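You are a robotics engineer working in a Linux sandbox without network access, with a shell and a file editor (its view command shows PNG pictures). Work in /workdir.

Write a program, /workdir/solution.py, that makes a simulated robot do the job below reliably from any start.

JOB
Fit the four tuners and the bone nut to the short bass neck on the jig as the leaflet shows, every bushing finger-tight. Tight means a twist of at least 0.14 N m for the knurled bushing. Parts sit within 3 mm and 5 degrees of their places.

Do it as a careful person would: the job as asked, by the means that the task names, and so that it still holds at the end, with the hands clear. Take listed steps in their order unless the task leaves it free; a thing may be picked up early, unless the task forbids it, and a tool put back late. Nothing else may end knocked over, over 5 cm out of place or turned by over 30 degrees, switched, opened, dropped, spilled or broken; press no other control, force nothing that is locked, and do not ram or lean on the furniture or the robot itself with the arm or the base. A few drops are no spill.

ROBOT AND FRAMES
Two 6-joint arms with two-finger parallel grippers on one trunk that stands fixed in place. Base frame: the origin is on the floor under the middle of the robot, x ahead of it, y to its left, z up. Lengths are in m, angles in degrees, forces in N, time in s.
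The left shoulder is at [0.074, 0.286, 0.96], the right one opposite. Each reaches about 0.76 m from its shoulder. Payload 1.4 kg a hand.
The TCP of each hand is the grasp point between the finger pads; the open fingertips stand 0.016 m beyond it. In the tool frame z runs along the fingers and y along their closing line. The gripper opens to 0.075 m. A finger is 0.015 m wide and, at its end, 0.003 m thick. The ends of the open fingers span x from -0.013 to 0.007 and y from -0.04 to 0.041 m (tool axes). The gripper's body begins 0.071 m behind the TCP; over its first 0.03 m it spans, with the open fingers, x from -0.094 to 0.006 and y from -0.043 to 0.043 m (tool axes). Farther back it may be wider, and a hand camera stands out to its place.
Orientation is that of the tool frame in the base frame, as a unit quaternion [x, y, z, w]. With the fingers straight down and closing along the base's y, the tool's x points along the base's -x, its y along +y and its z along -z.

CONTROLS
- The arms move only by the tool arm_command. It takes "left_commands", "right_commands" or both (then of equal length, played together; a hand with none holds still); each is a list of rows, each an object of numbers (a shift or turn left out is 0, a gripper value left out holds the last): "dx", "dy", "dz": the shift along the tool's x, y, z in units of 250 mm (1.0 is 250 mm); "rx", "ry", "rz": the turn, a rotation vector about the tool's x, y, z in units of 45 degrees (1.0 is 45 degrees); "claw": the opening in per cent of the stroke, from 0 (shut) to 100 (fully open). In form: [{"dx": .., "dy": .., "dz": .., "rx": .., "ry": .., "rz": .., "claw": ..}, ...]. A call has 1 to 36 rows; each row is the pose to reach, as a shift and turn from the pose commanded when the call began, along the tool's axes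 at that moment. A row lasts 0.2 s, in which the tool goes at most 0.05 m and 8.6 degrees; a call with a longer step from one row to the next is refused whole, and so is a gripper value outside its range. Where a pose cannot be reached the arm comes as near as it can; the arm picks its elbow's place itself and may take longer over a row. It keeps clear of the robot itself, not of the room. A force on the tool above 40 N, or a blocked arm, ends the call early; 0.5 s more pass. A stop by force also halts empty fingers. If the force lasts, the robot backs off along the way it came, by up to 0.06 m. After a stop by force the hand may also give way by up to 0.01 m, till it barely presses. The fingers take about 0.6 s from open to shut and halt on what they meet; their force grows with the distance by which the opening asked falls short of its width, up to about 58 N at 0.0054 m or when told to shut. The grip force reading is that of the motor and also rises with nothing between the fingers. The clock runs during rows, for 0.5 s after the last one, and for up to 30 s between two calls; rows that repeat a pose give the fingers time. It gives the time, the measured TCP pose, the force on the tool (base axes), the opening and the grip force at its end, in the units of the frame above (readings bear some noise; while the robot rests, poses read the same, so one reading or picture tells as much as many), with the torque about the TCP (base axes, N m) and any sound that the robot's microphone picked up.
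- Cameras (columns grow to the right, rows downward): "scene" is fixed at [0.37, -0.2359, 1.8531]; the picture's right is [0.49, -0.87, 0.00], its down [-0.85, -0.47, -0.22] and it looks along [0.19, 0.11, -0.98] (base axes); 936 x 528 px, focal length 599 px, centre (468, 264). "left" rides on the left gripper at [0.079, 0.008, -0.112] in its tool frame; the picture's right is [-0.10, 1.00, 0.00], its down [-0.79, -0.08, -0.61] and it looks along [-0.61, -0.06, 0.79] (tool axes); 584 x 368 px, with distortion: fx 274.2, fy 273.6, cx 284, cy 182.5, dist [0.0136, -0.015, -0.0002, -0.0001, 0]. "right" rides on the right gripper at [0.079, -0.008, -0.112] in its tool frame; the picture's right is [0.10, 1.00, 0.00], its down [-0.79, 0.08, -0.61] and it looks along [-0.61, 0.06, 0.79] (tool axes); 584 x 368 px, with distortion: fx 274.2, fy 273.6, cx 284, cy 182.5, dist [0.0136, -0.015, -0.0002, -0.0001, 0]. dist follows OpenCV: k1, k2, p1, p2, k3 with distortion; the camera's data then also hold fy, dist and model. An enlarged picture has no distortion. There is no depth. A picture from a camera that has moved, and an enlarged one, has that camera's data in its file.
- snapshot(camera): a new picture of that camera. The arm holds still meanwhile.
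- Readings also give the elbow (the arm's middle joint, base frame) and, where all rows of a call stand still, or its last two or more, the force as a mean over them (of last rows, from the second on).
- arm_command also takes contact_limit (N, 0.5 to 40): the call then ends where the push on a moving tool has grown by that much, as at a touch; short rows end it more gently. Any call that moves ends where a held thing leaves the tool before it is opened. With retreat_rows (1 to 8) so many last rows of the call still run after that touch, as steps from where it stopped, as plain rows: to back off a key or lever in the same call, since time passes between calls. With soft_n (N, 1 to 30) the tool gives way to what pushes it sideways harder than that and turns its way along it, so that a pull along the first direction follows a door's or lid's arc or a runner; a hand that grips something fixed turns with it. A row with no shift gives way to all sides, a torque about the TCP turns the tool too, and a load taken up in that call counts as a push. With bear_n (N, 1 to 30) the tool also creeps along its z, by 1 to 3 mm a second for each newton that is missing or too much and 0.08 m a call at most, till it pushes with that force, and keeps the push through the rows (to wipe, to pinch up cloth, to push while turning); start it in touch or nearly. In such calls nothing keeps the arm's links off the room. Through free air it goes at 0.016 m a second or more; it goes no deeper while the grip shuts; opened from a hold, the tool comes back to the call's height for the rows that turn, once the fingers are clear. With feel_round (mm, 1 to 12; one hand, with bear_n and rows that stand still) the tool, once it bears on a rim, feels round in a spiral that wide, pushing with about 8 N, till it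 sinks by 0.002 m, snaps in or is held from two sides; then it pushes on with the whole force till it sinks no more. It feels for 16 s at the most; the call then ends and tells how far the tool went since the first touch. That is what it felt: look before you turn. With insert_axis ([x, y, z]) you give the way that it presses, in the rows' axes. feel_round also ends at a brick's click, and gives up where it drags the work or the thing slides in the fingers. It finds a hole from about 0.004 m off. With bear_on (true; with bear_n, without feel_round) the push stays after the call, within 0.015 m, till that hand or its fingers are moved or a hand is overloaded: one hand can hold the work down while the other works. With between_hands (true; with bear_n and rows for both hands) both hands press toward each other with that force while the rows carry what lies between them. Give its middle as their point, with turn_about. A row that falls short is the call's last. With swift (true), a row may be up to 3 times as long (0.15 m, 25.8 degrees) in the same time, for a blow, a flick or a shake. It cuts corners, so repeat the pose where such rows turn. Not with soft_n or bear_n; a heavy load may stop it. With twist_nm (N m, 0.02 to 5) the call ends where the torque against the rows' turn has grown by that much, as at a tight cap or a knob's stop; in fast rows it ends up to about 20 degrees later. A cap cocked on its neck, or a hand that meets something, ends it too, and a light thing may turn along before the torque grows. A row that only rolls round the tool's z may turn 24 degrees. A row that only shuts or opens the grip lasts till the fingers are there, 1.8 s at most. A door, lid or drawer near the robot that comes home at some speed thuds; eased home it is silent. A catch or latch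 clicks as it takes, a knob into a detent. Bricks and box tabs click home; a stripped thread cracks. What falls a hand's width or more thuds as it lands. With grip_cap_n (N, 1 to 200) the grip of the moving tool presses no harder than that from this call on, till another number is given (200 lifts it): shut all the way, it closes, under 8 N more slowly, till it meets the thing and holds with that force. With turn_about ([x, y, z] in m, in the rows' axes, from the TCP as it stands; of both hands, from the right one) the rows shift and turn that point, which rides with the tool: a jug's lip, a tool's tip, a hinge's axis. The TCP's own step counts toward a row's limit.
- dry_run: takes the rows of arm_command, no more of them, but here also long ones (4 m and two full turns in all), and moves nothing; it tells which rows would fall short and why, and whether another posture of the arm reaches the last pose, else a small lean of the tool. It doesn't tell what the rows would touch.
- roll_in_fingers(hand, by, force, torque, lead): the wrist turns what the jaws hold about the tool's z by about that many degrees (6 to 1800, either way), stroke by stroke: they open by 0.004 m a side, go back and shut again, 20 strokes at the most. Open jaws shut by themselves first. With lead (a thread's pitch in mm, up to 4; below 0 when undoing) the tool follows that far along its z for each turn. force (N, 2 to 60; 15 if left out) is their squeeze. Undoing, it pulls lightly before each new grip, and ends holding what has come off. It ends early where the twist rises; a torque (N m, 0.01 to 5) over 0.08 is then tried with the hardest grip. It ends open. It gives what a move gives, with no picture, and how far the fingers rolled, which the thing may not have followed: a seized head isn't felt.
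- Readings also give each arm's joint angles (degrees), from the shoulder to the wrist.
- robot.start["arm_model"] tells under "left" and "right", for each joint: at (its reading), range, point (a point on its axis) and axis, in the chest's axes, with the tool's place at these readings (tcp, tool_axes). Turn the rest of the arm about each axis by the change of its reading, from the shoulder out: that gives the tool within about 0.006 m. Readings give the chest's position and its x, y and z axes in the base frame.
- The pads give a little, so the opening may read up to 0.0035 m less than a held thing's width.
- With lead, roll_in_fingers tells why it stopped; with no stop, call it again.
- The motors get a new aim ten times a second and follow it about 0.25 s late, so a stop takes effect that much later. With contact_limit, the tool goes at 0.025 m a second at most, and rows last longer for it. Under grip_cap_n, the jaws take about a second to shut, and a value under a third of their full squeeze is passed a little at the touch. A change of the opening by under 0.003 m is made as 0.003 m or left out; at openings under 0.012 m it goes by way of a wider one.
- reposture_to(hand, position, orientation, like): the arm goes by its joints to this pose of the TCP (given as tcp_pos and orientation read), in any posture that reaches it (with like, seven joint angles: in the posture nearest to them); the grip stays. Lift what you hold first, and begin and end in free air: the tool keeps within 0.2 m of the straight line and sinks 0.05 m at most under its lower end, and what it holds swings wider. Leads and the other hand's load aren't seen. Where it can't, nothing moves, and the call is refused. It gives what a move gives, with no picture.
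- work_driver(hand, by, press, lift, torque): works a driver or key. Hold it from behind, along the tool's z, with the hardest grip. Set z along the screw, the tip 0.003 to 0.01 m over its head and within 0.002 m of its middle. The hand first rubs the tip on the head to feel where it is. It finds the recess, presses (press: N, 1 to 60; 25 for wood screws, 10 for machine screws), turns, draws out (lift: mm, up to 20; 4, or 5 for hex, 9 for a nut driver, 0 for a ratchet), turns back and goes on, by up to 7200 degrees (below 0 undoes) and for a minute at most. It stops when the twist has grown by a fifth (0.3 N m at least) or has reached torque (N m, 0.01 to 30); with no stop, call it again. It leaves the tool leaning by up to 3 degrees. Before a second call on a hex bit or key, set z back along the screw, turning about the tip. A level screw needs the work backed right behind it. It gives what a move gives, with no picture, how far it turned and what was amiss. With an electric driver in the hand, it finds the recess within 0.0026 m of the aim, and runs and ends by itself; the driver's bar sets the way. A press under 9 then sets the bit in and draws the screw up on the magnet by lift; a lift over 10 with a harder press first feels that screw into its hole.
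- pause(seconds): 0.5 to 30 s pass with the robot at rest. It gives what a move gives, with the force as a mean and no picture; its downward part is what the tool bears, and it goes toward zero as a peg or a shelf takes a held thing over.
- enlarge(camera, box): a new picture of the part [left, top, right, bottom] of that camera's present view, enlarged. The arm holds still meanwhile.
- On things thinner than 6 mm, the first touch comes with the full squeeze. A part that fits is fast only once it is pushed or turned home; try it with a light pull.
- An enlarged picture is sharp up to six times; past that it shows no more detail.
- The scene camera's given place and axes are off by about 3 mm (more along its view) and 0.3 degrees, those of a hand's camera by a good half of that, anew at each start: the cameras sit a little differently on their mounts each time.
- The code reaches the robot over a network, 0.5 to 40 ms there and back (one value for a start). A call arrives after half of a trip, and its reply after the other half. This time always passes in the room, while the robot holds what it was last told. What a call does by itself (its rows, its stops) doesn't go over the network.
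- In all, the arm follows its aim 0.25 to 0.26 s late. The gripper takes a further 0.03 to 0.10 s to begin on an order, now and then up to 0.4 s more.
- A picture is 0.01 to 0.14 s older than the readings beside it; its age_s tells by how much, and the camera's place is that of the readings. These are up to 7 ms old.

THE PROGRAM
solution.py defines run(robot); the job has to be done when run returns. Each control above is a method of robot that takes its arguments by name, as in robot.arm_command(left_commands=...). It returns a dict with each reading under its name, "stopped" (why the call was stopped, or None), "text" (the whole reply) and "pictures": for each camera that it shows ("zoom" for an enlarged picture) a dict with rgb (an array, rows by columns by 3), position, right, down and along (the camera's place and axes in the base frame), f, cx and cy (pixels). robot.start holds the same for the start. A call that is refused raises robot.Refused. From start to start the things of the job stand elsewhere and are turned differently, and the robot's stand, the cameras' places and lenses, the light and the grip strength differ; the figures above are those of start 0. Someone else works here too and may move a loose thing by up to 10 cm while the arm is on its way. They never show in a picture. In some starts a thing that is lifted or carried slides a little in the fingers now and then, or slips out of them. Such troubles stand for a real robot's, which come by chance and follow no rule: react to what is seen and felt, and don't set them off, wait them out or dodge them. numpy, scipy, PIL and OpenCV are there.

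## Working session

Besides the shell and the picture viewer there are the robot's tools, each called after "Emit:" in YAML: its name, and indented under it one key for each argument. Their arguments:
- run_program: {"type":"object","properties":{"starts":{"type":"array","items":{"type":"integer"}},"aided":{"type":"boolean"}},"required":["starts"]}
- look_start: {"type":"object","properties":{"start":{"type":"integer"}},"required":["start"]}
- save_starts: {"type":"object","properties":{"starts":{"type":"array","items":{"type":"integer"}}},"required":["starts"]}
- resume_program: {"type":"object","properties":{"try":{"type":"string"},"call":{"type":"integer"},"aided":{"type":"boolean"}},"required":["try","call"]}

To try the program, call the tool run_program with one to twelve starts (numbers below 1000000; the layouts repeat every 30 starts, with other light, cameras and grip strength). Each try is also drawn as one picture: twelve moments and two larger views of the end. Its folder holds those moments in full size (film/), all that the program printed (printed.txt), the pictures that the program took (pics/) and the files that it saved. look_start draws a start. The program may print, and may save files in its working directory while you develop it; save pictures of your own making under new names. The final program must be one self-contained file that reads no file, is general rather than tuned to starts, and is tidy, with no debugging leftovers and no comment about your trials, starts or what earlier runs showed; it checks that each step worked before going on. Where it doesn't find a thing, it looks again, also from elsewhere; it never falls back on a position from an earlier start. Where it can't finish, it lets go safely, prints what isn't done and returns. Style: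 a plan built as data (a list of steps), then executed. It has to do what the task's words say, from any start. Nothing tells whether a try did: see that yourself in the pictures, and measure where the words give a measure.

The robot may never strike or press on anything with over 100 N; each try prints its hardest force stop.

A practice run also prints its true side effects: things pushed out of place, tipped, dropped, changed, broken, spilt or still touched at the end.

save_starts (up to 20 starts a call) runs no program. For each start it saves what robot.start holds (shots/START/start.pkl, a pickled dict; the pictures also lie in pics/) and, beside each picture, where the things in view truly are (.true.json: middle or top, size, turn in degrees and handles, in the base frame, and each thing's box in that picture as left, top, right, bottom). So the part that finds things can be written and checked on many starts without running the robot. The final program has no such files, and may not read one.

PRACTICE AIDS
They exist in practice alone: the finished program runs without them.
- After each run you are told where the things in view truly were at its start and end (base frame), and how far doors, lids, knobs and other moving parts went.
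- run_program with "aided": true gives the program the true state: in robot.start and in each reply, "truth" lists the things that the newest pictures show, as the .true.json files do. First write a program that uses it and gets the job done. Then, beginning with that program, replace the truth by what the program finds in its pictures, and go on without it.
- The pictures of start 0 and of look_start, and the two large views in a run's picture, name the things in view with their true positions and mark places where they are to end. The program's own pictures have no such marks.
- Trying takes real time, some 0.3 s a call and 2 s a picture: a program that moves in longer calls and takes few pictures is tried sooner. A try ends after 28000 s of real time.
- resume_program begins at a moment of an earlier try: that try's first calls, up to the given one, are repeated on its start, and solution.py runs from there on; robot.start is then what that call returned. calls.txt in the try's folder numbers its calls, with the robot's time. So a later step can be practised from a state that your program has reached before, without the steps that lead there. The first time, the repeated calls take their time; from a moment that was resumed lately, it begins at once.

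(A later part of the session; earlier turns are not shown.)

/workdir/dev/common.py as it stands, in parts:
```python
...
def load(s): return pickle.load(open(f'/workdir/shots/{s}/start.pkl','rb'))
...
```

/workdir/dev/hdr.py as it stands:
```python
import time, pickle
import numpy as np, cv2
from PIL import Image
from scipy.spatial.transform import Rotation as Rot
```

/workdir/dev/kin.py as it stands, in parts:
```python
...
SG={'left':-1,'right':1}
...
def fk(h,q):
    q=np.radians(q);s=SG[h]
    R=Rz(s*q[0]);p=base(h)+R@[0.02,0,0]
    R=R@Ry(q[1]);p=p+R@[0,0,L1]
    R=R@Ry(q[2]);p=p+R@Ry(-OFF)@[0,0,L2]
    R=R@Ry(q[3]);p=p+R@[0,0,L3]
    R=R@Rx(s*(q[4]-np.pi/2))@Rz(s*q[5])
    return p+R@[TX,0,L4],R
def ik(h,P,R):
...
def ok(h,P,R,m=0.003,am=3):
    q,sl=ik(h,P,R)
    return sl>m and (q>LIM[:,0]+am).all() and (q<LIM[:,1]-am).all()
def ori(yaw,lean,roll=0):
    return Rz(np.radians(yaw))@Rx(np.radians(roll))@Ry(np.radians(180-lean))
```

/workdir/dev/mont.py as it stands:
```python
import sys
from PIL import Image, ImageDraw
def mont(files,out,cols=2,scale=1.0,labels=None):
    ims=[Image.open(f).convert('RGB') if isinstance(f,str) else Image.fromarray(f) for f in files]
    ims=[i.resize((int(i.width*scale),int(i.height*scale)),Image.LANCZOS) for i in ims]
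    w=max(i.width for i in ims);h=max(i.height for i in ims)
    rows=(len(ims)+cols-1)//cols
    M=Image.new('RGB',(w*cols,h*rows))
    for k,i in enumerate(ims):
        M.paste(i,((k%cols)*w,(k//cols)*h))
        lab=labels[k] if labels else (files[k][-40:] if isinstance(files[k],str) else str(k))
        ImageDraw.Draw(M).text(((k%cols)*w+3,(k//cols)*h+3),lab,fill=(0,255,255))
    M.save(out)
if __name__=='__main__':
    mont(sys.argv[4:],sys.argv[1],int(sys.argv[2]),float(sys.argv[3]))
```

```bash
cd /workdir; d=$(ls -d runs/* | tail -1); echo $d; cat $d/printed.txt; ls $d $d/pics
```

```text
runs/004_start9
arm_command 0.93s t= 1.5 stopped None []
    left err mm [ 1.3 -3.3  0. ] deg [-0.57  1.47  0.6 ] dq [ 0.17  1.69 -1.86  1.57 -0.51  0.98] q [ 10.5  -1.8 112.8  50.7  93.   10.7] F [2.5, -0.1, 0.1] [-0.02, 0.02, -0.02] 0.0749 0.1
time_s: 1.5
left_tcp_pos: [0.3513, 0.2467, 0.95]
left_orientation: [-0.006, 0.987, -0.004, 0.161]
left_ft_force: [2.5, -0.1, 0.1]
left_moment: [-0.02, 0.02, -0.02]
left_grip_width: 0.0749
left_grip_force: 0.1
left_joint angles: [10.5, -1.8, 0.0, 112.8, 50.7, 93.0, 10.7]
left_elbow: [0.0719, 0.2978, 1.224]
right_tcp_pos: [0.2489, -0.4804, 1.0159]
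right_orientation: [0.004, 1.0, -0.003, -0.002]
right_ft_force: [0.9, 0.2, -0.5]
right_moment: [0.0, -0.02, -0.01]
right_grip_width: 0.0749
right_grip_force: 0.1
right_joint angles: [-37.6, 5.4, 0.0, 90.9, 83.7, 90.4, -37.1]
right_elbow: [0.0949, -0.3268, 1.223]
left joints allow a turn about the tool's z of: [130.0, -110.0]
chest position: [-0.0001, 0.0, 0.9601]
chest axes: [[1.0, 0.0, 0.0], [0.0, 1.0, 0.0], [0.0, 0.0, 1.0]]
<class 'dict'>
snapshot 0.66s t= None stopped None ['left']
arm_command 0.79s t= 3.2 stopped None []
    left err mm [-7.1 -3.4  0.7] deg [-0.76  2.44 -0.56] dq [ 0.14 -0.68 -1.02  4.01 -1.    0.45] q [  9.5   8.1 133.2  -3.6  95.6   7.1] F [0.5, -0.5, 1.7] [-0.05, 0.03, -0.02] 0.0749 0.0
snapshot 0.56s t= None stopped None ['left']
arm_command 0.80s t= 4.7 stopped None []
    left err mm [-9.1  5.4 -1.4] deg [ 0.72  1.96 -1.23] dq [-0.53 -1.45  1.01  2.35 -1.54 -1.01] q [ 24.1  30.4 121.6 -24.2 100.4   7.5] F [-1.7, -0.6, 1.4] [0.06, 0.08, -0.01] 0.0749 0.0
snapshot 0.56s t= None stopped None ['left']
enlarge 0.56s t= None stopped None ['zoom']
arm_command 0.60s t= 6.1 stopped None []
    left err mm [10.  -3.1  2. ] deg [-0.38 -3.05 -0.23] dq [ 0.14  0.54  0.68 -4.26  0.62 -0.72] q [ 23.9  24.3 104.    4.5 100.3   9.1] F [0.0, 0.2, -0.6] [0.02, -0.02, 0.01] 0.0749 0.0
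arm_command 1.34s t= 8.0 stopped None []
    left err mm [ 3.3  0.6 10.3] deg [-0.37 -1.06  0.81] dq [-0.04 -0.6  -0.47  0.07  0.52  0.62] q [ 9.9 53.1 67.6  8.4 94.3  3.8] F [-4.4, 0.7, -0.2] [0.03, -0.02, 0.01] 0.0749 0.0
snapshot 0.53s t= None stopped None ['left']
snapshot 0.76s t= None stopped None ['scene']
enlarge 0.53s t= None stopped None ['zoom']
pause 1.58s t= 11.1 stopped None []
    left err mm [ 3.4  0.4 10.4] deg [-0.37 -1.06  0.81] dq [ 0.06 -0.6  -0.57  0.07  0.52  0.62] q [10.  53.1 67.5  8.4 94.3  3.8] F [-4.3, 1.6, -0.2] [-0.02, 0.0, 0.01] 0.0749 0.1
time_s: 11.1
left_tcp_pos: [0.6834, 0.2004, 0.8604]
left_orientation: [0.032, 0.902, -0.018, 0.431]
left_ft_force: [-4.3, 1.6, -0.2]
left_mean force: [-3.82, 0.88, 0.18]
left_moment: [-0.02, 0.0, 0.01]
left_grip_width: 0.0749
left_grip_force: 0.1
left_joint angles: [10.0, 53.1, 0.0, 67.5, 8.4, 94.3, 3.8]
left_elbow: [0.288, 0.2598, 1.119]
right_tcp_pos: [0.2489, -0.4804, 1.0159]
right_orientation: [0.004, 1.0, -0.003, -0.002]
right_ft_force: [0.6, -0.1, 0.4]
right_mean force: [0.01, 0.11, 0.0]
right_moment: [0.0, 0.01, -0.01]
right_grip_width: 0.0749
right_grip_force: 0.0
right_joint angles: [-37.6, 5.4, 0.0, 90.9, 83.7, 90.4, -37.1]
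right_elbow: [0.0949, -0.3268, 1.223]
chest position: [-0.0001, 0.0, 0.9601]
chest axes: [[1.0, 0.0, 0.0], [0.0, 1.0, 0.0], [0.0, 0.0, 1.0]]
arm_command 1.47s t= 13.2 stopped None []
    right err mm [-1.6 -2.5  8.1] deg [-1.08  0.08 -0.16] dq [ 0.08 -0.54 -1.23  1.84  1.1  -0.21] q [ -3.6  10.4  99.9  44.1  75.  -30.2] F [1.4, 0.8, 1.3] [-0.06, 0.05, -0.01] 0.0749 0.0
arm_command 1.73s t= 15.4 stopped None []
    right err mm [-6.9 -9.  -3.9] deg [-1.6   1.01 -0.59] dq [-0.33 -1.18  1.56  1.5   0.9  -0.78] q [ 19.9  39.4  90.4   4.4  59.3 -26.3] F [-2.8, -0.9, -0.8] [-0.05, -0.01, -0.04] 0.0749 0.1
snapshot 0.63s t= None stopped None ['right']
enlarge 0.70s t= None stopped None ['zoom']
arm_command 0.51s t= 16.4 stopped None []
    left err mm [ 3.7 -0.4 10.4] deg [-0.27 -1.22  0.85] dq [ 0.06 -0.56 -0.76  0.12  0.6   0.69] q [ 9.9 53.1 67.4  8.4 94.3  3.8] F [-3.5, 1.8, 0.3] [-0.01, -0.03, 0.06] 0.0749 0.0
arm_command 0.39s t= 17.1 stopped None []
    left err mm [ 4.2 -0.3 10.5] deg [-0.22 -1.22  0.75] dq [ 0.07 -0.52 -0.84  0.16  0.58  0.56] q [ 9.8 53.1 67.4  8.4 94.2  3.6] F [-1.6, -1.0, 0.7] [0.0, -0.04, 0.05] 0.0749 0.0
arm_command 0.44s t= 17.9 stopped None []
    left err mm [ 4.1 -0.6 10.4] deg [-0.32 -1.22  0.7 ] dq [ 0.08 -0.47 -0.82  0.2   0.56  0.53] q [ 9.7 53.1 67.5  8.4 94.1  3.5] F [-0.1, -0.5, 0.2] [0.04, 0.0, 0.08] 0.0749 0.0
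arm_command 0.44s t= 18.6 stopped None []
    left err mm [ 3.9 -1.4 10.1] deg [-0.17 -1.07  0.65] dq [ 0.19 -0.43 -0.9   0.25  0.54  0.59] q [ 9.7 53.1 67.5  8.4 94.   3.5] F [2.2, -1.0, 1.1] [0.04, -0.04, 0.04] 0.0749 0.1
arm_command 0.80s t= 19.4 stopped None []
    left err mm [ 3.6 -2.5  9.6] deg [-0.22 -0.97  0.49] dq [ 0.29 -0.39 -0.88  0.29  0.52  0.56] q [ 9.7 53.1 67.6  8.4 93.9  3.4] F [0.9, 0.1, 1.2] [0.01, -0.01, 0.03] 0.0749 0.0
arm_command 0.49s t= 20.1 stopped None []
    left err mm [ 3.6 -3.4  9.5] deg [-0.22 -0.97  0.49] dq [ 0.4  -0.35 -0.96  0.33  0.61  0.63] q [ 9.7 53.1 67.6  8.4 93.9  3.4] F [0.8, 0.1, 0.2] [0.0, 0.0, 0.04] 0.0749 0.1
arm_command 0.51s t= 20.8 stopped None []
    left err mm [ 3.5 -2.4  9.4] deg [-0.22 -0.97  0.49] dq [ 0.29 -0.39 -0.88  0.29  0.52  0.56] q [ 9.7 53.1 67.6  8.4 93.9  3.4] F [0.8, 0.3, 0.7] [-0.01, 0.0, 0.04] 0.0749 0.0
arm_command 0.39s t= 21.6 stopped None []
    left err mm [ 3.5 -1.4  9.3] deg [-0.22 -0.97  0.49] dq [ 0.19 -0.43 -0.8   0.25  0.44  0.49] q [ 9.7 53.1 67.6  8.4 93.9  3.4] F [0.5, -0.2, -0.2] [0.0, -0.01, 0.03] 0.0749 0.1
arm_command 0.39s t= 22.3 stopped None []
    left err mm [ 3.4 -0.7  9.2] deg [-0.22 -0.97  0.49] dq [ 0.08 -0.47 -0.72  0.2   0.46  0.43] q [ 9.7 53.1 67.6  8.4 94.   3.4] F [0.1, 0.2, -0.2] [0.01, 0.05, 0.0] 0.0749 0.0
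arm_command 0.43s t= 23.1 stopped None []
    left err mm [ 3.3 -0.3  9. ] deg [-0.22 -0.97  0.49] dq [ 0.07 -0.52 -0.64  0.16  0.38  0.36] q [ 9.8 53.1 67.6  8.4 94.   3.4] F [1.3, 0.0, 0.9] [-0.03, 0.01, 0.03] 0.0749 0.1
arm_command 0.42s t= 23.8 stopped None []
    left err mm [3.1 0.3 8.9] deg [-0.22 -0.97  0.49] dq [-0.04 -0.56 -0.56  0.12  0.3   0.29] q [ 9.8 53.1 67.6  8.4 94.   3.4] F [1.8, -0.5, 0.1] [-0.02, 0.01, 0.06] 0.0749 0.1
arm_command 0.63s t= 24.5 stopped None []
    left err mm [3.1 1.3 8.8] deg [-0.22 -0.97  0.49] dq [-0.14 -0.6  -0.37  0.07  0.22  0.22] q [ 9.8 53.1 67.7  8.4 94.   3.4] F [1.1, -0.7, 0.8] [-0.01, 0.01, 0.0] 0.0749 0.1
arm_command 0.46s t= 25.3 stopped None []
    left err mm [3.  0.6 6.9] deg [-0.16 -0.87  0.39] dq [-0.04 -0.44 -0.2  -0.26  0.22  0.22] q [ 9.9 53.1 67.7  8.4 94.   3.4] F [0.7, -0.5, 0.2] [-0.01, -0.02, -0.01] 0.0749 0.1
arm_command 0.51s t= 26.0 stopped None []
    left err mm [3.  0.8 5. ] deg [-0.16 -0.87  0.39] dq [-0.04 -0.28 -0.03 -0.6   0.22  0.22] q [ 9.9 53.1 67.7  8.4 94.   3.4] F [1.4, -0.7, 0.8] [-0.04, -0.05, 0.0] 0.0749 0.1
arm_command 0.51s t= 26.8 stopped None []
    left err mm [3.  0.6 3. ] deg [-0.16 -0.87  0.39] dq [-0.04 -0.12  0.15 -0.93  0.22  0.22] q [ 9.9 53.1 67.7  8.4 94.   3.4] F [0.6, -0.6, 0.4] [0.0, -0.05, -0.01] 0.0749 0.0
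arm_command 0.49s t= 27.5 stopped None []
    left err mm [2.9 0.5 1.1] deg [-0.16 -0.87  0.39] dq [-0.04  0.04  0.33 -1.27  0.22  0.22] q [ 9.9 53.1 67.7  8.4 94.   3.4] F [0.2, -0.4, 0.1] [-0.04, -0.05, 0.02] 0.0749 0.0
arm_command 0.44s t= 28.2 stopped None []
    left err mm [ 1.9  0.7 -1.7] deg [-0.1  -0.61  0.28] dq [-0.04  0.19  0.52 -1.31  0.22  0.22] q [ 9.9 53.1 67.7  8.7 94.   3.4] F [0.5, -0.5, -0.7] [-0.03, -0.02, 0.03] 0.0749 0.1
arm_command 0.56s t= 29.0 stopped None []
    left err mm [ 0.8  0.3 -4.5] deg [-0.09 -0.36  0.28] dq [-0.04  0.34  0.71 -1.25  0.22  0.22] q [ 9.9 53.1 67.7  9.1 94.   3.4] F [0.3, 0.4, -1.0] [-0.03, -0.02, 0.04] 0.0749 0.0
arm_command 0.76s t= 29.7 stopped None []
    left err mm [ 0.7  0.2 -2.6] deg [-0.09 -0.36  0.28] dq [-0.04  0.19  0.52 -0.91  0.22  0.22] q [ 9.9 53.1 67.7  9.1 94.   3.4] F [0.1, -0.6, 0.1] [-0.02, -0.05, 0.03] 0.0749 0.1
arm_command 0.50s t= 30.4 stopped None []
    left err mm [ 0.4  0.9 -0.5] deg [-0.09 -0.36  0.28] dq [-0.04  0.04  0.33 -0.57  0.22  0.22] q [ 9.9 53.1 67.7  9.1 94.   3.4] F [0.7, -0.2, -0.1] [-0.01, -0.02, 0.02] 0.0749 0.0
arm_command 0.46s t= 31.2 stopped None []
    left err mm [0.5 1.4 1.4] deg [-0.14 -0.3   0.39] dq [-0.14 -0.12  0.15 -0.23  0.22  0.22] q [ 9.8 53.1 67.7  9.1 94.   3.4] F [0.5, -0.1, 0.7] [0.01, 0.01, 0.0] 0.0749 0.0
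arm_command 0.53s t= 31.9 stopped None []
    left err mm [0.3 0.7 3.2] deg [-0.09 -0.36  0.28] dq [-0.04 -0.28 -0.03  0.1   0.22  0.22] q [ 9.9 53.1 67.7  9.1 94.   3.4] F [1.9, -0.7, 0.0] [-0.02, -0.01, 0.01] 0.0749 0.0
arm_command 0.37s t= 32.7 stopped None []
    left err mm [0.3 0.8 5.1] deg [-0.09 -0.2   0.29] dq [-0.04 -0.44 -0.2   0.44  0.22  0.22] q [ 9.9 53.1 67.7  9.1 94.   3.4] F [0.9, -0.8, 1.2] [0.0, 0.04, 0.0] 0.0749 0.0
arm_command 0.38s t= 33.4 stopped None []
    left err mm [0.5 1.1 6.8] deg [-0.09 -0.2   0.29] dq [-0.04 -0.6  -0.37  0.77  0.22  0.22] q [ 9.9 53.1 67.7  9.1 94.   3.4] F [1.2, -0.1, -0.3] [0.01, 0.0, 0.02] 0.0749 0.2
runs/004_start9:
a0.png
a1.png
a2.png
a2z.png
a3.png
a3s.png
a3z.png
b1.png
b1z.png
calls.txt
film
film.png
log.pkl
pics
printed.txt
solution.py

runs/004_start9/pics:
000_left.json
000_left.png
000_right.json
000_right.png
000_scene.json
000_scene.png
002_left.json
002_left.png
004_left.json
004_left.png
006_left.json
006_left.png
007_zoom.json
007_zoom.png
011_left.json
011_left.png
012_scene.json
012_scene.png
013_zoom.json
013_zoom.png
018_right.json
018_right.png
019_zoom.json
019_zoom.png
```

```bash
cd /workdir/runs/004_start9; python3 ../../dev/mont.py /tmp/m1.png 3 1 a0.png a1.png a2.png a2z.png a3.png a3z.png b1.png b1z.png
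```

```text
(no output)
```

View /tmp/m1.png

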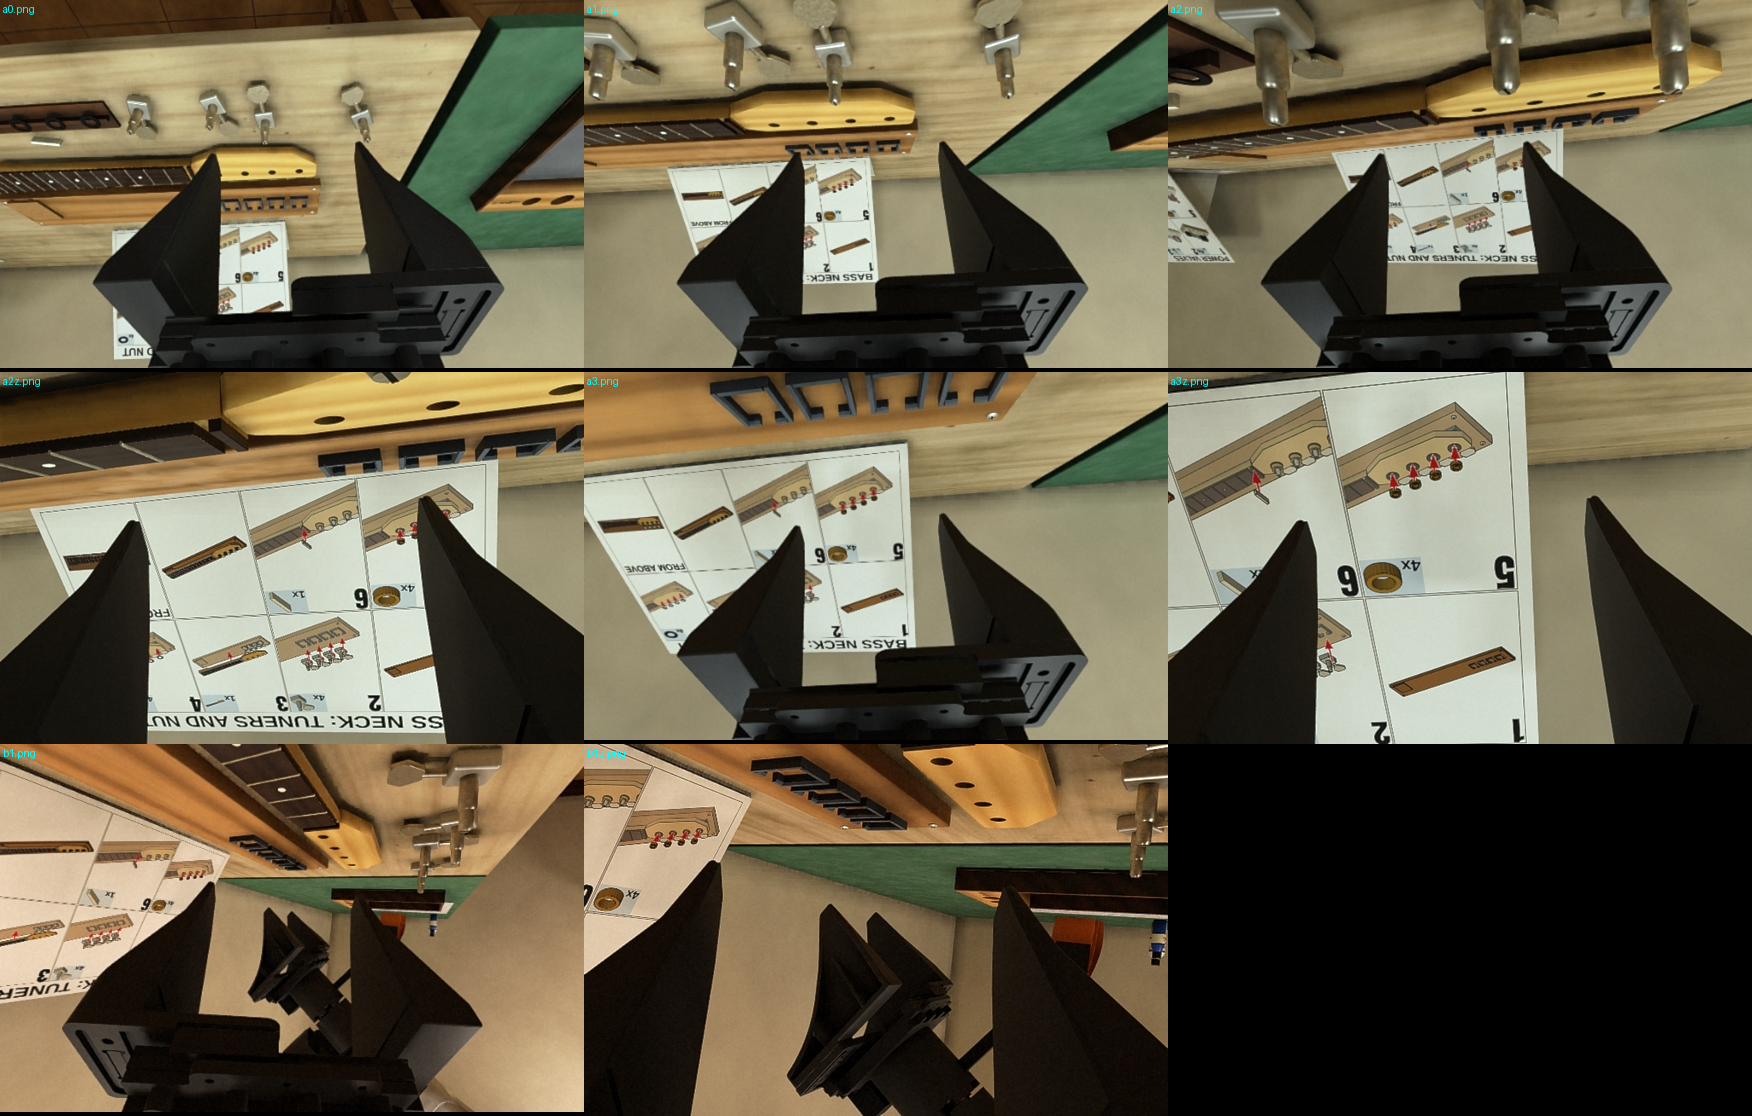

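View /workdir/runs/004_start9/a3s.png

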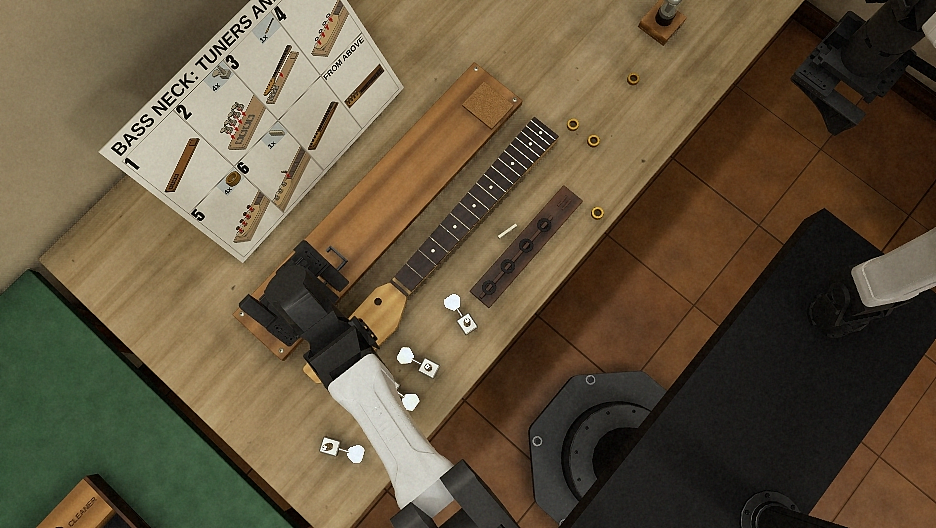

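```bash
cd /workdir; cat > dev/base.py <<'EOF'
LOG=[];QL=[]
def pose(r,h): return np.array(r[h+'_tcp_pos']),Rot.from_quat(r[h+'_orientation']).as_matrix()
def joints(r,h): return np.array(r[h+'_joint angles'])[[0,1,3,4,5,6]]
def proj(p,X):
    d=np.asarray(X,float)-p['position']
    z=d@p['along']
    return np.stack([p['cx']+p['f']*(d@p['right'])/z,p['cy']+p['f']*(d@p['down'])/z],-1)
class B:
    def __init__(s,robot):
        s.robot=robot;s.r=robot.start;s.cmd={h:pose(s.r,h) for h in SG};s.n=0;s.tag=''
    def call(s,name,**k):
        r=getattr(s.robot,name)(**k)
        if 'time_s' in r:
            s.r=r
        if r.get('stopped'): print('stopped',r['stopped'])
        return r
    def rep(s,h):
        QL.append((s.tag,h,ik(h,*s.cmd[h])[0],{k:v for k,v in s.r.items() if k not in('pictures',)}))
    def goq(s,h,q,**k): return s.go(h,*fk(h,q),**k)
    def go(s,h,P,R,claw=None,hold=0,nmin=1,**k):
        P=np.array(P,float);assert ok(h,P,R,0.0,0),(P,ik(h,P,R))
        P0,R0=s.cmd[h];qa=ik(h,P0,R0)[0];qb=ik(h,P,R)[0]
        for n in range(nmin,37):
            ps=[fk(h,qa+(qb-qa)*i/n) for i in range(n+1)]
            if all(np.linalg.norm(a[0]-b[0])<0.04 and Rot.from_matrix(a[1].T@b[1]).magnitude()<0.13 for a,b in zip(ps,ps[1:])): break
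        rows=[]
        for p,r in ps[1:]+[ps[-1]]*hold:
            d=R0.T@(p-P0)/0.25;w=np.degrees(Rot.from_matrix(R0.T@r).as_rotvec())/45
            row=dict(zip(['dx','dy','dz','rx','ry','rz'],map(float,[*d,*w])))
            if claw is not None: row['claw']=claw
            rows.append(row)
        r=s.call('arm_command',**{h+'_commands':rows},**k);s.cmd[h]=(P,R);s.rep(h);return r
    def pic(s,cam,name,box=None):
        r=s.call('snapshot',camera=cam) if box is None else s.call('enlarge',camera=cam,box=box)
        p=r['pictures'][cam if box is None else 'zoom']
        p={k:p[k] for k in p}
        LOG.append((name,cam,p,{k:v for k,v in s.r.items() if k not in('pictures',)}))
        Image.fromarray(p['rgb'] if cam=='scene' else p['rgb'][::-1,::-1]).save(name+'.png')
        return p
    def zoom(s,name,X,k=6):
        p=s.robot.start['pictures']['scene'];u,v=proj(p,X);w,h=468/k,264/k
        u=np.clip(u,w,936-w);v=np.clip(v,h,528-h)
        return s.pic('scene',name,[int(u-w),int(v-h),int(u-w)+int(2*w),int(v-h)+int(2*h)])
    def save(s): pickle.dump((LOG,QL),open('log.pkl','wb'))
EOF
cat dev/hdr.py dev/kin.py dev/base.py > solution.py; cat >> solution.py <<'EOF'
def run(robot):
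    b=B(robot)
    b.go('left',[0.25,0.35,1.0],ori(10,10))
    b.go('right',[0.25,-0.35,1.0],ori(0,10))
    b.pic('scene','s')
    for n,X in dict(pock=[0.665,0.30,0.76],cork=[0.66,-0.15,0.76],head=[0.55,0.36,0.76],nut=[0.55,0.23,0.76],heel=[0.55,-0.13,0.76],tun=[0.43,0.39,0.76],tun2=[0.41,0.25,0.76],rest=[0.433,0.05,0.75],rest2=[0.433,-0.07,0.75],bush=[0.45,-0.19,0.745]).items():
        b.zoom('z_'+n,X)
    # low looks along the bench
    b.go('left',[0.45,0.45,0.93],ori(0,30))
    b.go('left',[0.50,0.56,0.90],ori(-40,40))
    b.go('left',[0.53,0.50,0.80],ori(-75,50))
    b.pic('left','a0');b.pic('left','a0z',[196,60,390,182])
    b.go('left',[0.50,0.50,0.90],ori(-40,40))
    b.go('left',[0.40,0.33,0.90],ori(0,50))
    b.go('left',[0.37,0.33,0.80],ori(0,55))
    b.pic('left','a1');b.pic('left','a1z',[146,40,438,224]);b.pic('left','a1y',[226,100,342,173])
    b.go('left',[0.40,0.2,0.92],ori(0,40))
    b.go('left',[0.48,0.06,0.81],ori(0,55))
    b.pic('left','a2');b.pic('left','a2z',[146,40,438,224]);b.pic('left','a2y',[0,40,292,224]);b.pic('left','a2x',[292,0,584,184])
    b.go('left',[0.45,0.15,0.93],ori(0,30))
    b.go('right',[0.45,-0.25,0.92],ori(30,30))
    b.go('right',[0.53,-0.21,0.80],ori(75,50))
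    b.pic('right','b0');b.pic('right','b0z',[196,60,390,182])
    b.go('right',[0.45,-0.2,0.95],ori(45,40))
    b.go('right',[0.42,-0.10,0.99],ori(88,52))
    b.go('left',[0.42,0.10,0.97],ori(0,0),claw=0)
    b.pic('right','b1');b.pic('right','b1z',[196,120,390,242]);b.pic('left','c0');b.pic('left','c0z',[226,110,342,183])
    b.go('left',[0.42,0.10,0.89],ori(0,0),claw=0)
    b.pic('right','b2')
    b.go('left',[0.42,0.10,1.02],ori(0,45),claw=0)
    b.pic('right','b3')
    b.go('right',[0.3,-0.3,1.0],ori(0,10))
    # joint friction
    q0=ik('left',np.array([0.68,0.25,0.90]),ori(0,50))[0]
    b.tag='pre';b.goq('left',q0,claw=100)
    for k in range(3): b.call('pause',seconds=0.5);b.rep('left')
    st=np.array([0.15,0.15,0.2,0.4,0.3,0.3]);q=q0.copy()
    b.tag='ramp'
    for sg,n in ((1,12),(-1,24),(1,18)):
        for k in range(n):
            q=q+sg*st;b.goq('left',q)
    b.tag='step'
    for a in (3,-3,8,-8):
        q=q+a*np.array([1,-1,1,1,1,1]);b.goq('left',q)
        for k in range(3): b.call('pause',seconds=0.5);b.rep('left')
    b.save()
EOF
```

```text
(no output)
```

Emit:
run_program:
  starts: [14]

```text
start 14: the program crashed; ended at 11 s after 15 calls; force stops 0; side effects: none; picture: runs/005_start14/film.png
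truly, at the start (base frame, m): short bass neck middle [0.548, 0.134, 0.755], turned -89.0 degrees; bone nut middle [0.371, -0.074, 0.745], turned 118.0 degrees; bass tuner middle [0.424, 0.435, 0.766], turned -54.0 degrees; washer middle [0.429, 0.102, 0.756], turned -88.0 degrees; bass tuner middle [0.44, 0.353, 0.766], turned -111.0 degrees; washer middle [0.431, 0.054, 0.756], turned -88.0 degrees; bass tuner middle [0.415, 0.295, 0.766], turned -94.0 degrees; washer middle [0.432, 0.006, 0.756], turned -88.0 degrees; bass tuner middle [0.407, 0.186, 0.766], turned 140.0 degrees; washer middle [0.434, -0.041, 0.756], turned -88.0 degrees; knurled bushing middle [0.523, -0.315, 0.744], turned 120.0 degrees; knurled bushing middle [0.38, -0.321, 0.744], turned -125.0 degrees; knurled bushing middle [0.424, -0.227, 0.744], turned 64.0 degrees; knurled bushing middle [0.481, -0.163, 0.744], turned 74.0 degrees; washer rest middle [0.433, 0.003, 0.747], turned -88.0 degrees
truly, at the end (base frame, m): short bass neck middle [0.548, 0.134, 0.755], turned -89.0 degrees; bone nut middle [0.371, -0.074, 0.745], turned 118.0 degrees; bass tuner middle [0.424, 0.435, 0.766], turned -54.0 degrees; washer middle [0.429, 0.102, 0.756], turned -88.0 degrees; bass tuner middle [0.44, 0.353, 0.766], turned -111.0 degrees; washer middle [0.431, 0.054, 0.756], turned -88.0 degrees; bass tuner middle [0.415, 0.295, 0.766], turned -94.0 degrees; washer middle [0.432, 0.006, 0.756], turned -88.0 degrees; bass tuner middle [0.407, 0.186, 0.766], turned 140.0 degrees; washer middle [0.434, -0.041, 0.756], turned -88.0 degrees; knurled bushing middle [0.523, -0.315, 0.744], turned 120.0 degrees; knurled bushing middle [0.38, -0.321, 0.744], turned -125.0 degrees; knurled bushing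 middle [0.424, -0.227, 0.744], turned 64.0 degrees; knurled bushing middle [0.481, -0.163, 0.744], turned 74.0 degrees; care box middle [0.558, 0.845, 0.757], turned -90.0 degrees; valve middle [0.518, -0.495, 0.793], turned -90.0 degrees
Traceback (most recent call last):
  File "solution.py", line 92, in run
    b.go('left',[0.53,0.50,0.80],ori(-75,50))
    ~~~~^^^^^^^^^^^^^^^^^^^^^^^^^^^^^^^^^^^^^
  File "solution.py", line 58, in go
    P=np.array(P,float);assert ok(h,P,R,0.0,0),(P,ik(h,P,R))
                               ~~^^^^^^^^^^^^^
AssertionError: (array([0.53, 0.5 , 0.8 ]), (array([ -33.65331035,   84.74049795,   13.76      ,  102.36493168,
         43.46413871, -117.70714692]), np.float64(-0.026193080558519766)))
```

```bash
cd /workdir; cat > dev/mock.py <<'EOF'
import sys,pickle,runpy,os,numpy as np
class Robot:
    Refused=RuntimeError
    def __init__(s,n): s.start=pickle.load(open(f'/workdir/shots/{n}/start.pkl','rb'))
    def __getattr__(s,n):
        def f(**k):
            r=dict(s.start);r['pictures']=dict(r['pictures'],zoom=r['pictures']['scene']);return r
        return f
os.makedirs('/tmp/mock',exist_ok=True);os.chdir('/tmp/mock')
runpy.run_path('/workdir/solution.py')['run'](Robot(int(sys.argv[1])))
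print('mock ok')
EOF
sed -i "s/\[0.53,0.50,0.80\],ori(-75,50)/[0.50,0.475,0.80],ori(-55,50)/; s/\[0.50,0.56,0.90\],ori(-40,40)/[0.48,0.52,0.90],ori(-40,40)/" solution.py; python3 dev/mock.py 14 2>&1 | tail -4
```

```text
    P=np.array(P,float);assert ok(h,P,R,0.0,0),(P,ik(h,P,R))
                               ~~^^^^^^^^^^^^^
AssertionError: (array([0.42, 0.1 , 0.97]), (array([26.33768817, 45.0315518 , 44.09211647, 90.87633173, 90.        ,
       26.33768817]), np.float64(0.017968832912441557)))
```

```bash
cd /workdir; sed -i "s/\[0.42,0.10,0.97\],ori(0,0)/[0.42,0.10,0.97],ori(0,8)/; s/\[0.42,0.10,0.89\],ori(0,0)/[0.42,0.10,0.89],ori(0,8)/" solution.py; python3 dev/mock.py 14 2>&1 | tail -4
```

```text
mock ok
```

Emit:
run_program:
  starts: [14]

```text
start 14: the program ran to its end; ended at 102 s after 121 calls; force stops 0; side effects: none; picture: runs/006_start14/film.png
truly, at the start (base frame, m): short bass neck middle [0.548, 0.134, 0.755], turned -89.0 degrees; bone nut middle [0.371, -0.074, 0.745], turned 118.0 degrees; bass tuner middle [0.424, 0.435, 0.766], turned -54.0 degrees; washer middle [0.429, 0.102, 0.756], turned -88.0 degrees; bass tuner middle [0.44, 0.353, 0.766], turned -111.0 degrees; washer middle [0.431, 0.054, 0.756], turned -88.0 degrees; bass tuner middle [0.415, 0.295, 0.766], turned -94.0 degrees; washer middle [0.432, 0.006, 0.756], turned -88.0 degrees; bass tuner middle [0.407, 0.186, 0.766], turned 140.0 degrees; washer middle [0.434, -0.041, 0.756], turned -88.0 degrees; knurled bushing middle [0.523, -0.315, 0.744], turned 120.0 degrees; knurled bushing middle [0.38, -0.321, 0.744], turned -125.0 degrees; knurled bushing middle [0.424, -0.227, 0.744], turned 64.0 degrees; knurled bushing middle [0.481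, -0.163, 0.744], turned 74.0 degrees; washer rest middle [0.433, 0.003, 0.747], turned -88.0 degrees
truly, at the end (base frame, m): short bass neck middle [0.548, 0.134, 0.755], turned -89.0 degrees; bone nut middle [0.371, -0.074, 0.745], turned 118.0 degrees; bass tuner middle [0.424, 0.435, 0.766], turned -54.0 degrees; washer middle [0.429, 0.102, 0.756], turned -88.0 degrees; bass tuner middle [0.44, 0.353, 0.766], turned -111.0 degrees; washer middle [0.431, 0.054, 0.756], turned -88.0 degrees; bass tuner middle [0.415, 0.295, 0.766], turned -94.0 degrees; washer middle [0.432, 0.006, 0.756], turned -88.0 degrees; bass tuner middle [0.407, 0.186, 0.766], turned 140.0 degrees; washer middle [0.434, -0.041, 0.756], turned -88.0 degrees; knurled bushing middle [0.523, -0.315, 0.744], turned 120.0 degrees; knurled bushing middle [0.38, -0.321, 0.744], turned -125.0 degrees; knurled bushing middle [0.424, -0.227, 0.744], turned 64.0 degrees; knurled bushing middle [0.481, -0.163, 0.744], turned 74.0 degrees; tuner leaflet middle [0.848, 0.166, 0.873], turned -90.0 degrees; valve middle [0.518, -0.495, 0.793], turned -90.0 degrees
```

```bash
cd /workdir; d=$(ls -d runs/* | tail -1); cd $d; python3 ../../dev/mont.py /tmp/m1.png 2 1 z_pock.png z_cork.png z_head.png z_tun.png z_rest.png z_heel.png;  python3 ../../dev/mont.py /tmp/m2.png 3 1 a0.png a0z.png a1.png a1z.png a1y.png a2.png a2z.png a2y.png a2x.png b0.png b0z.png b1.png b1z.png b2.png b3.png
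```

```text
(no output)
```

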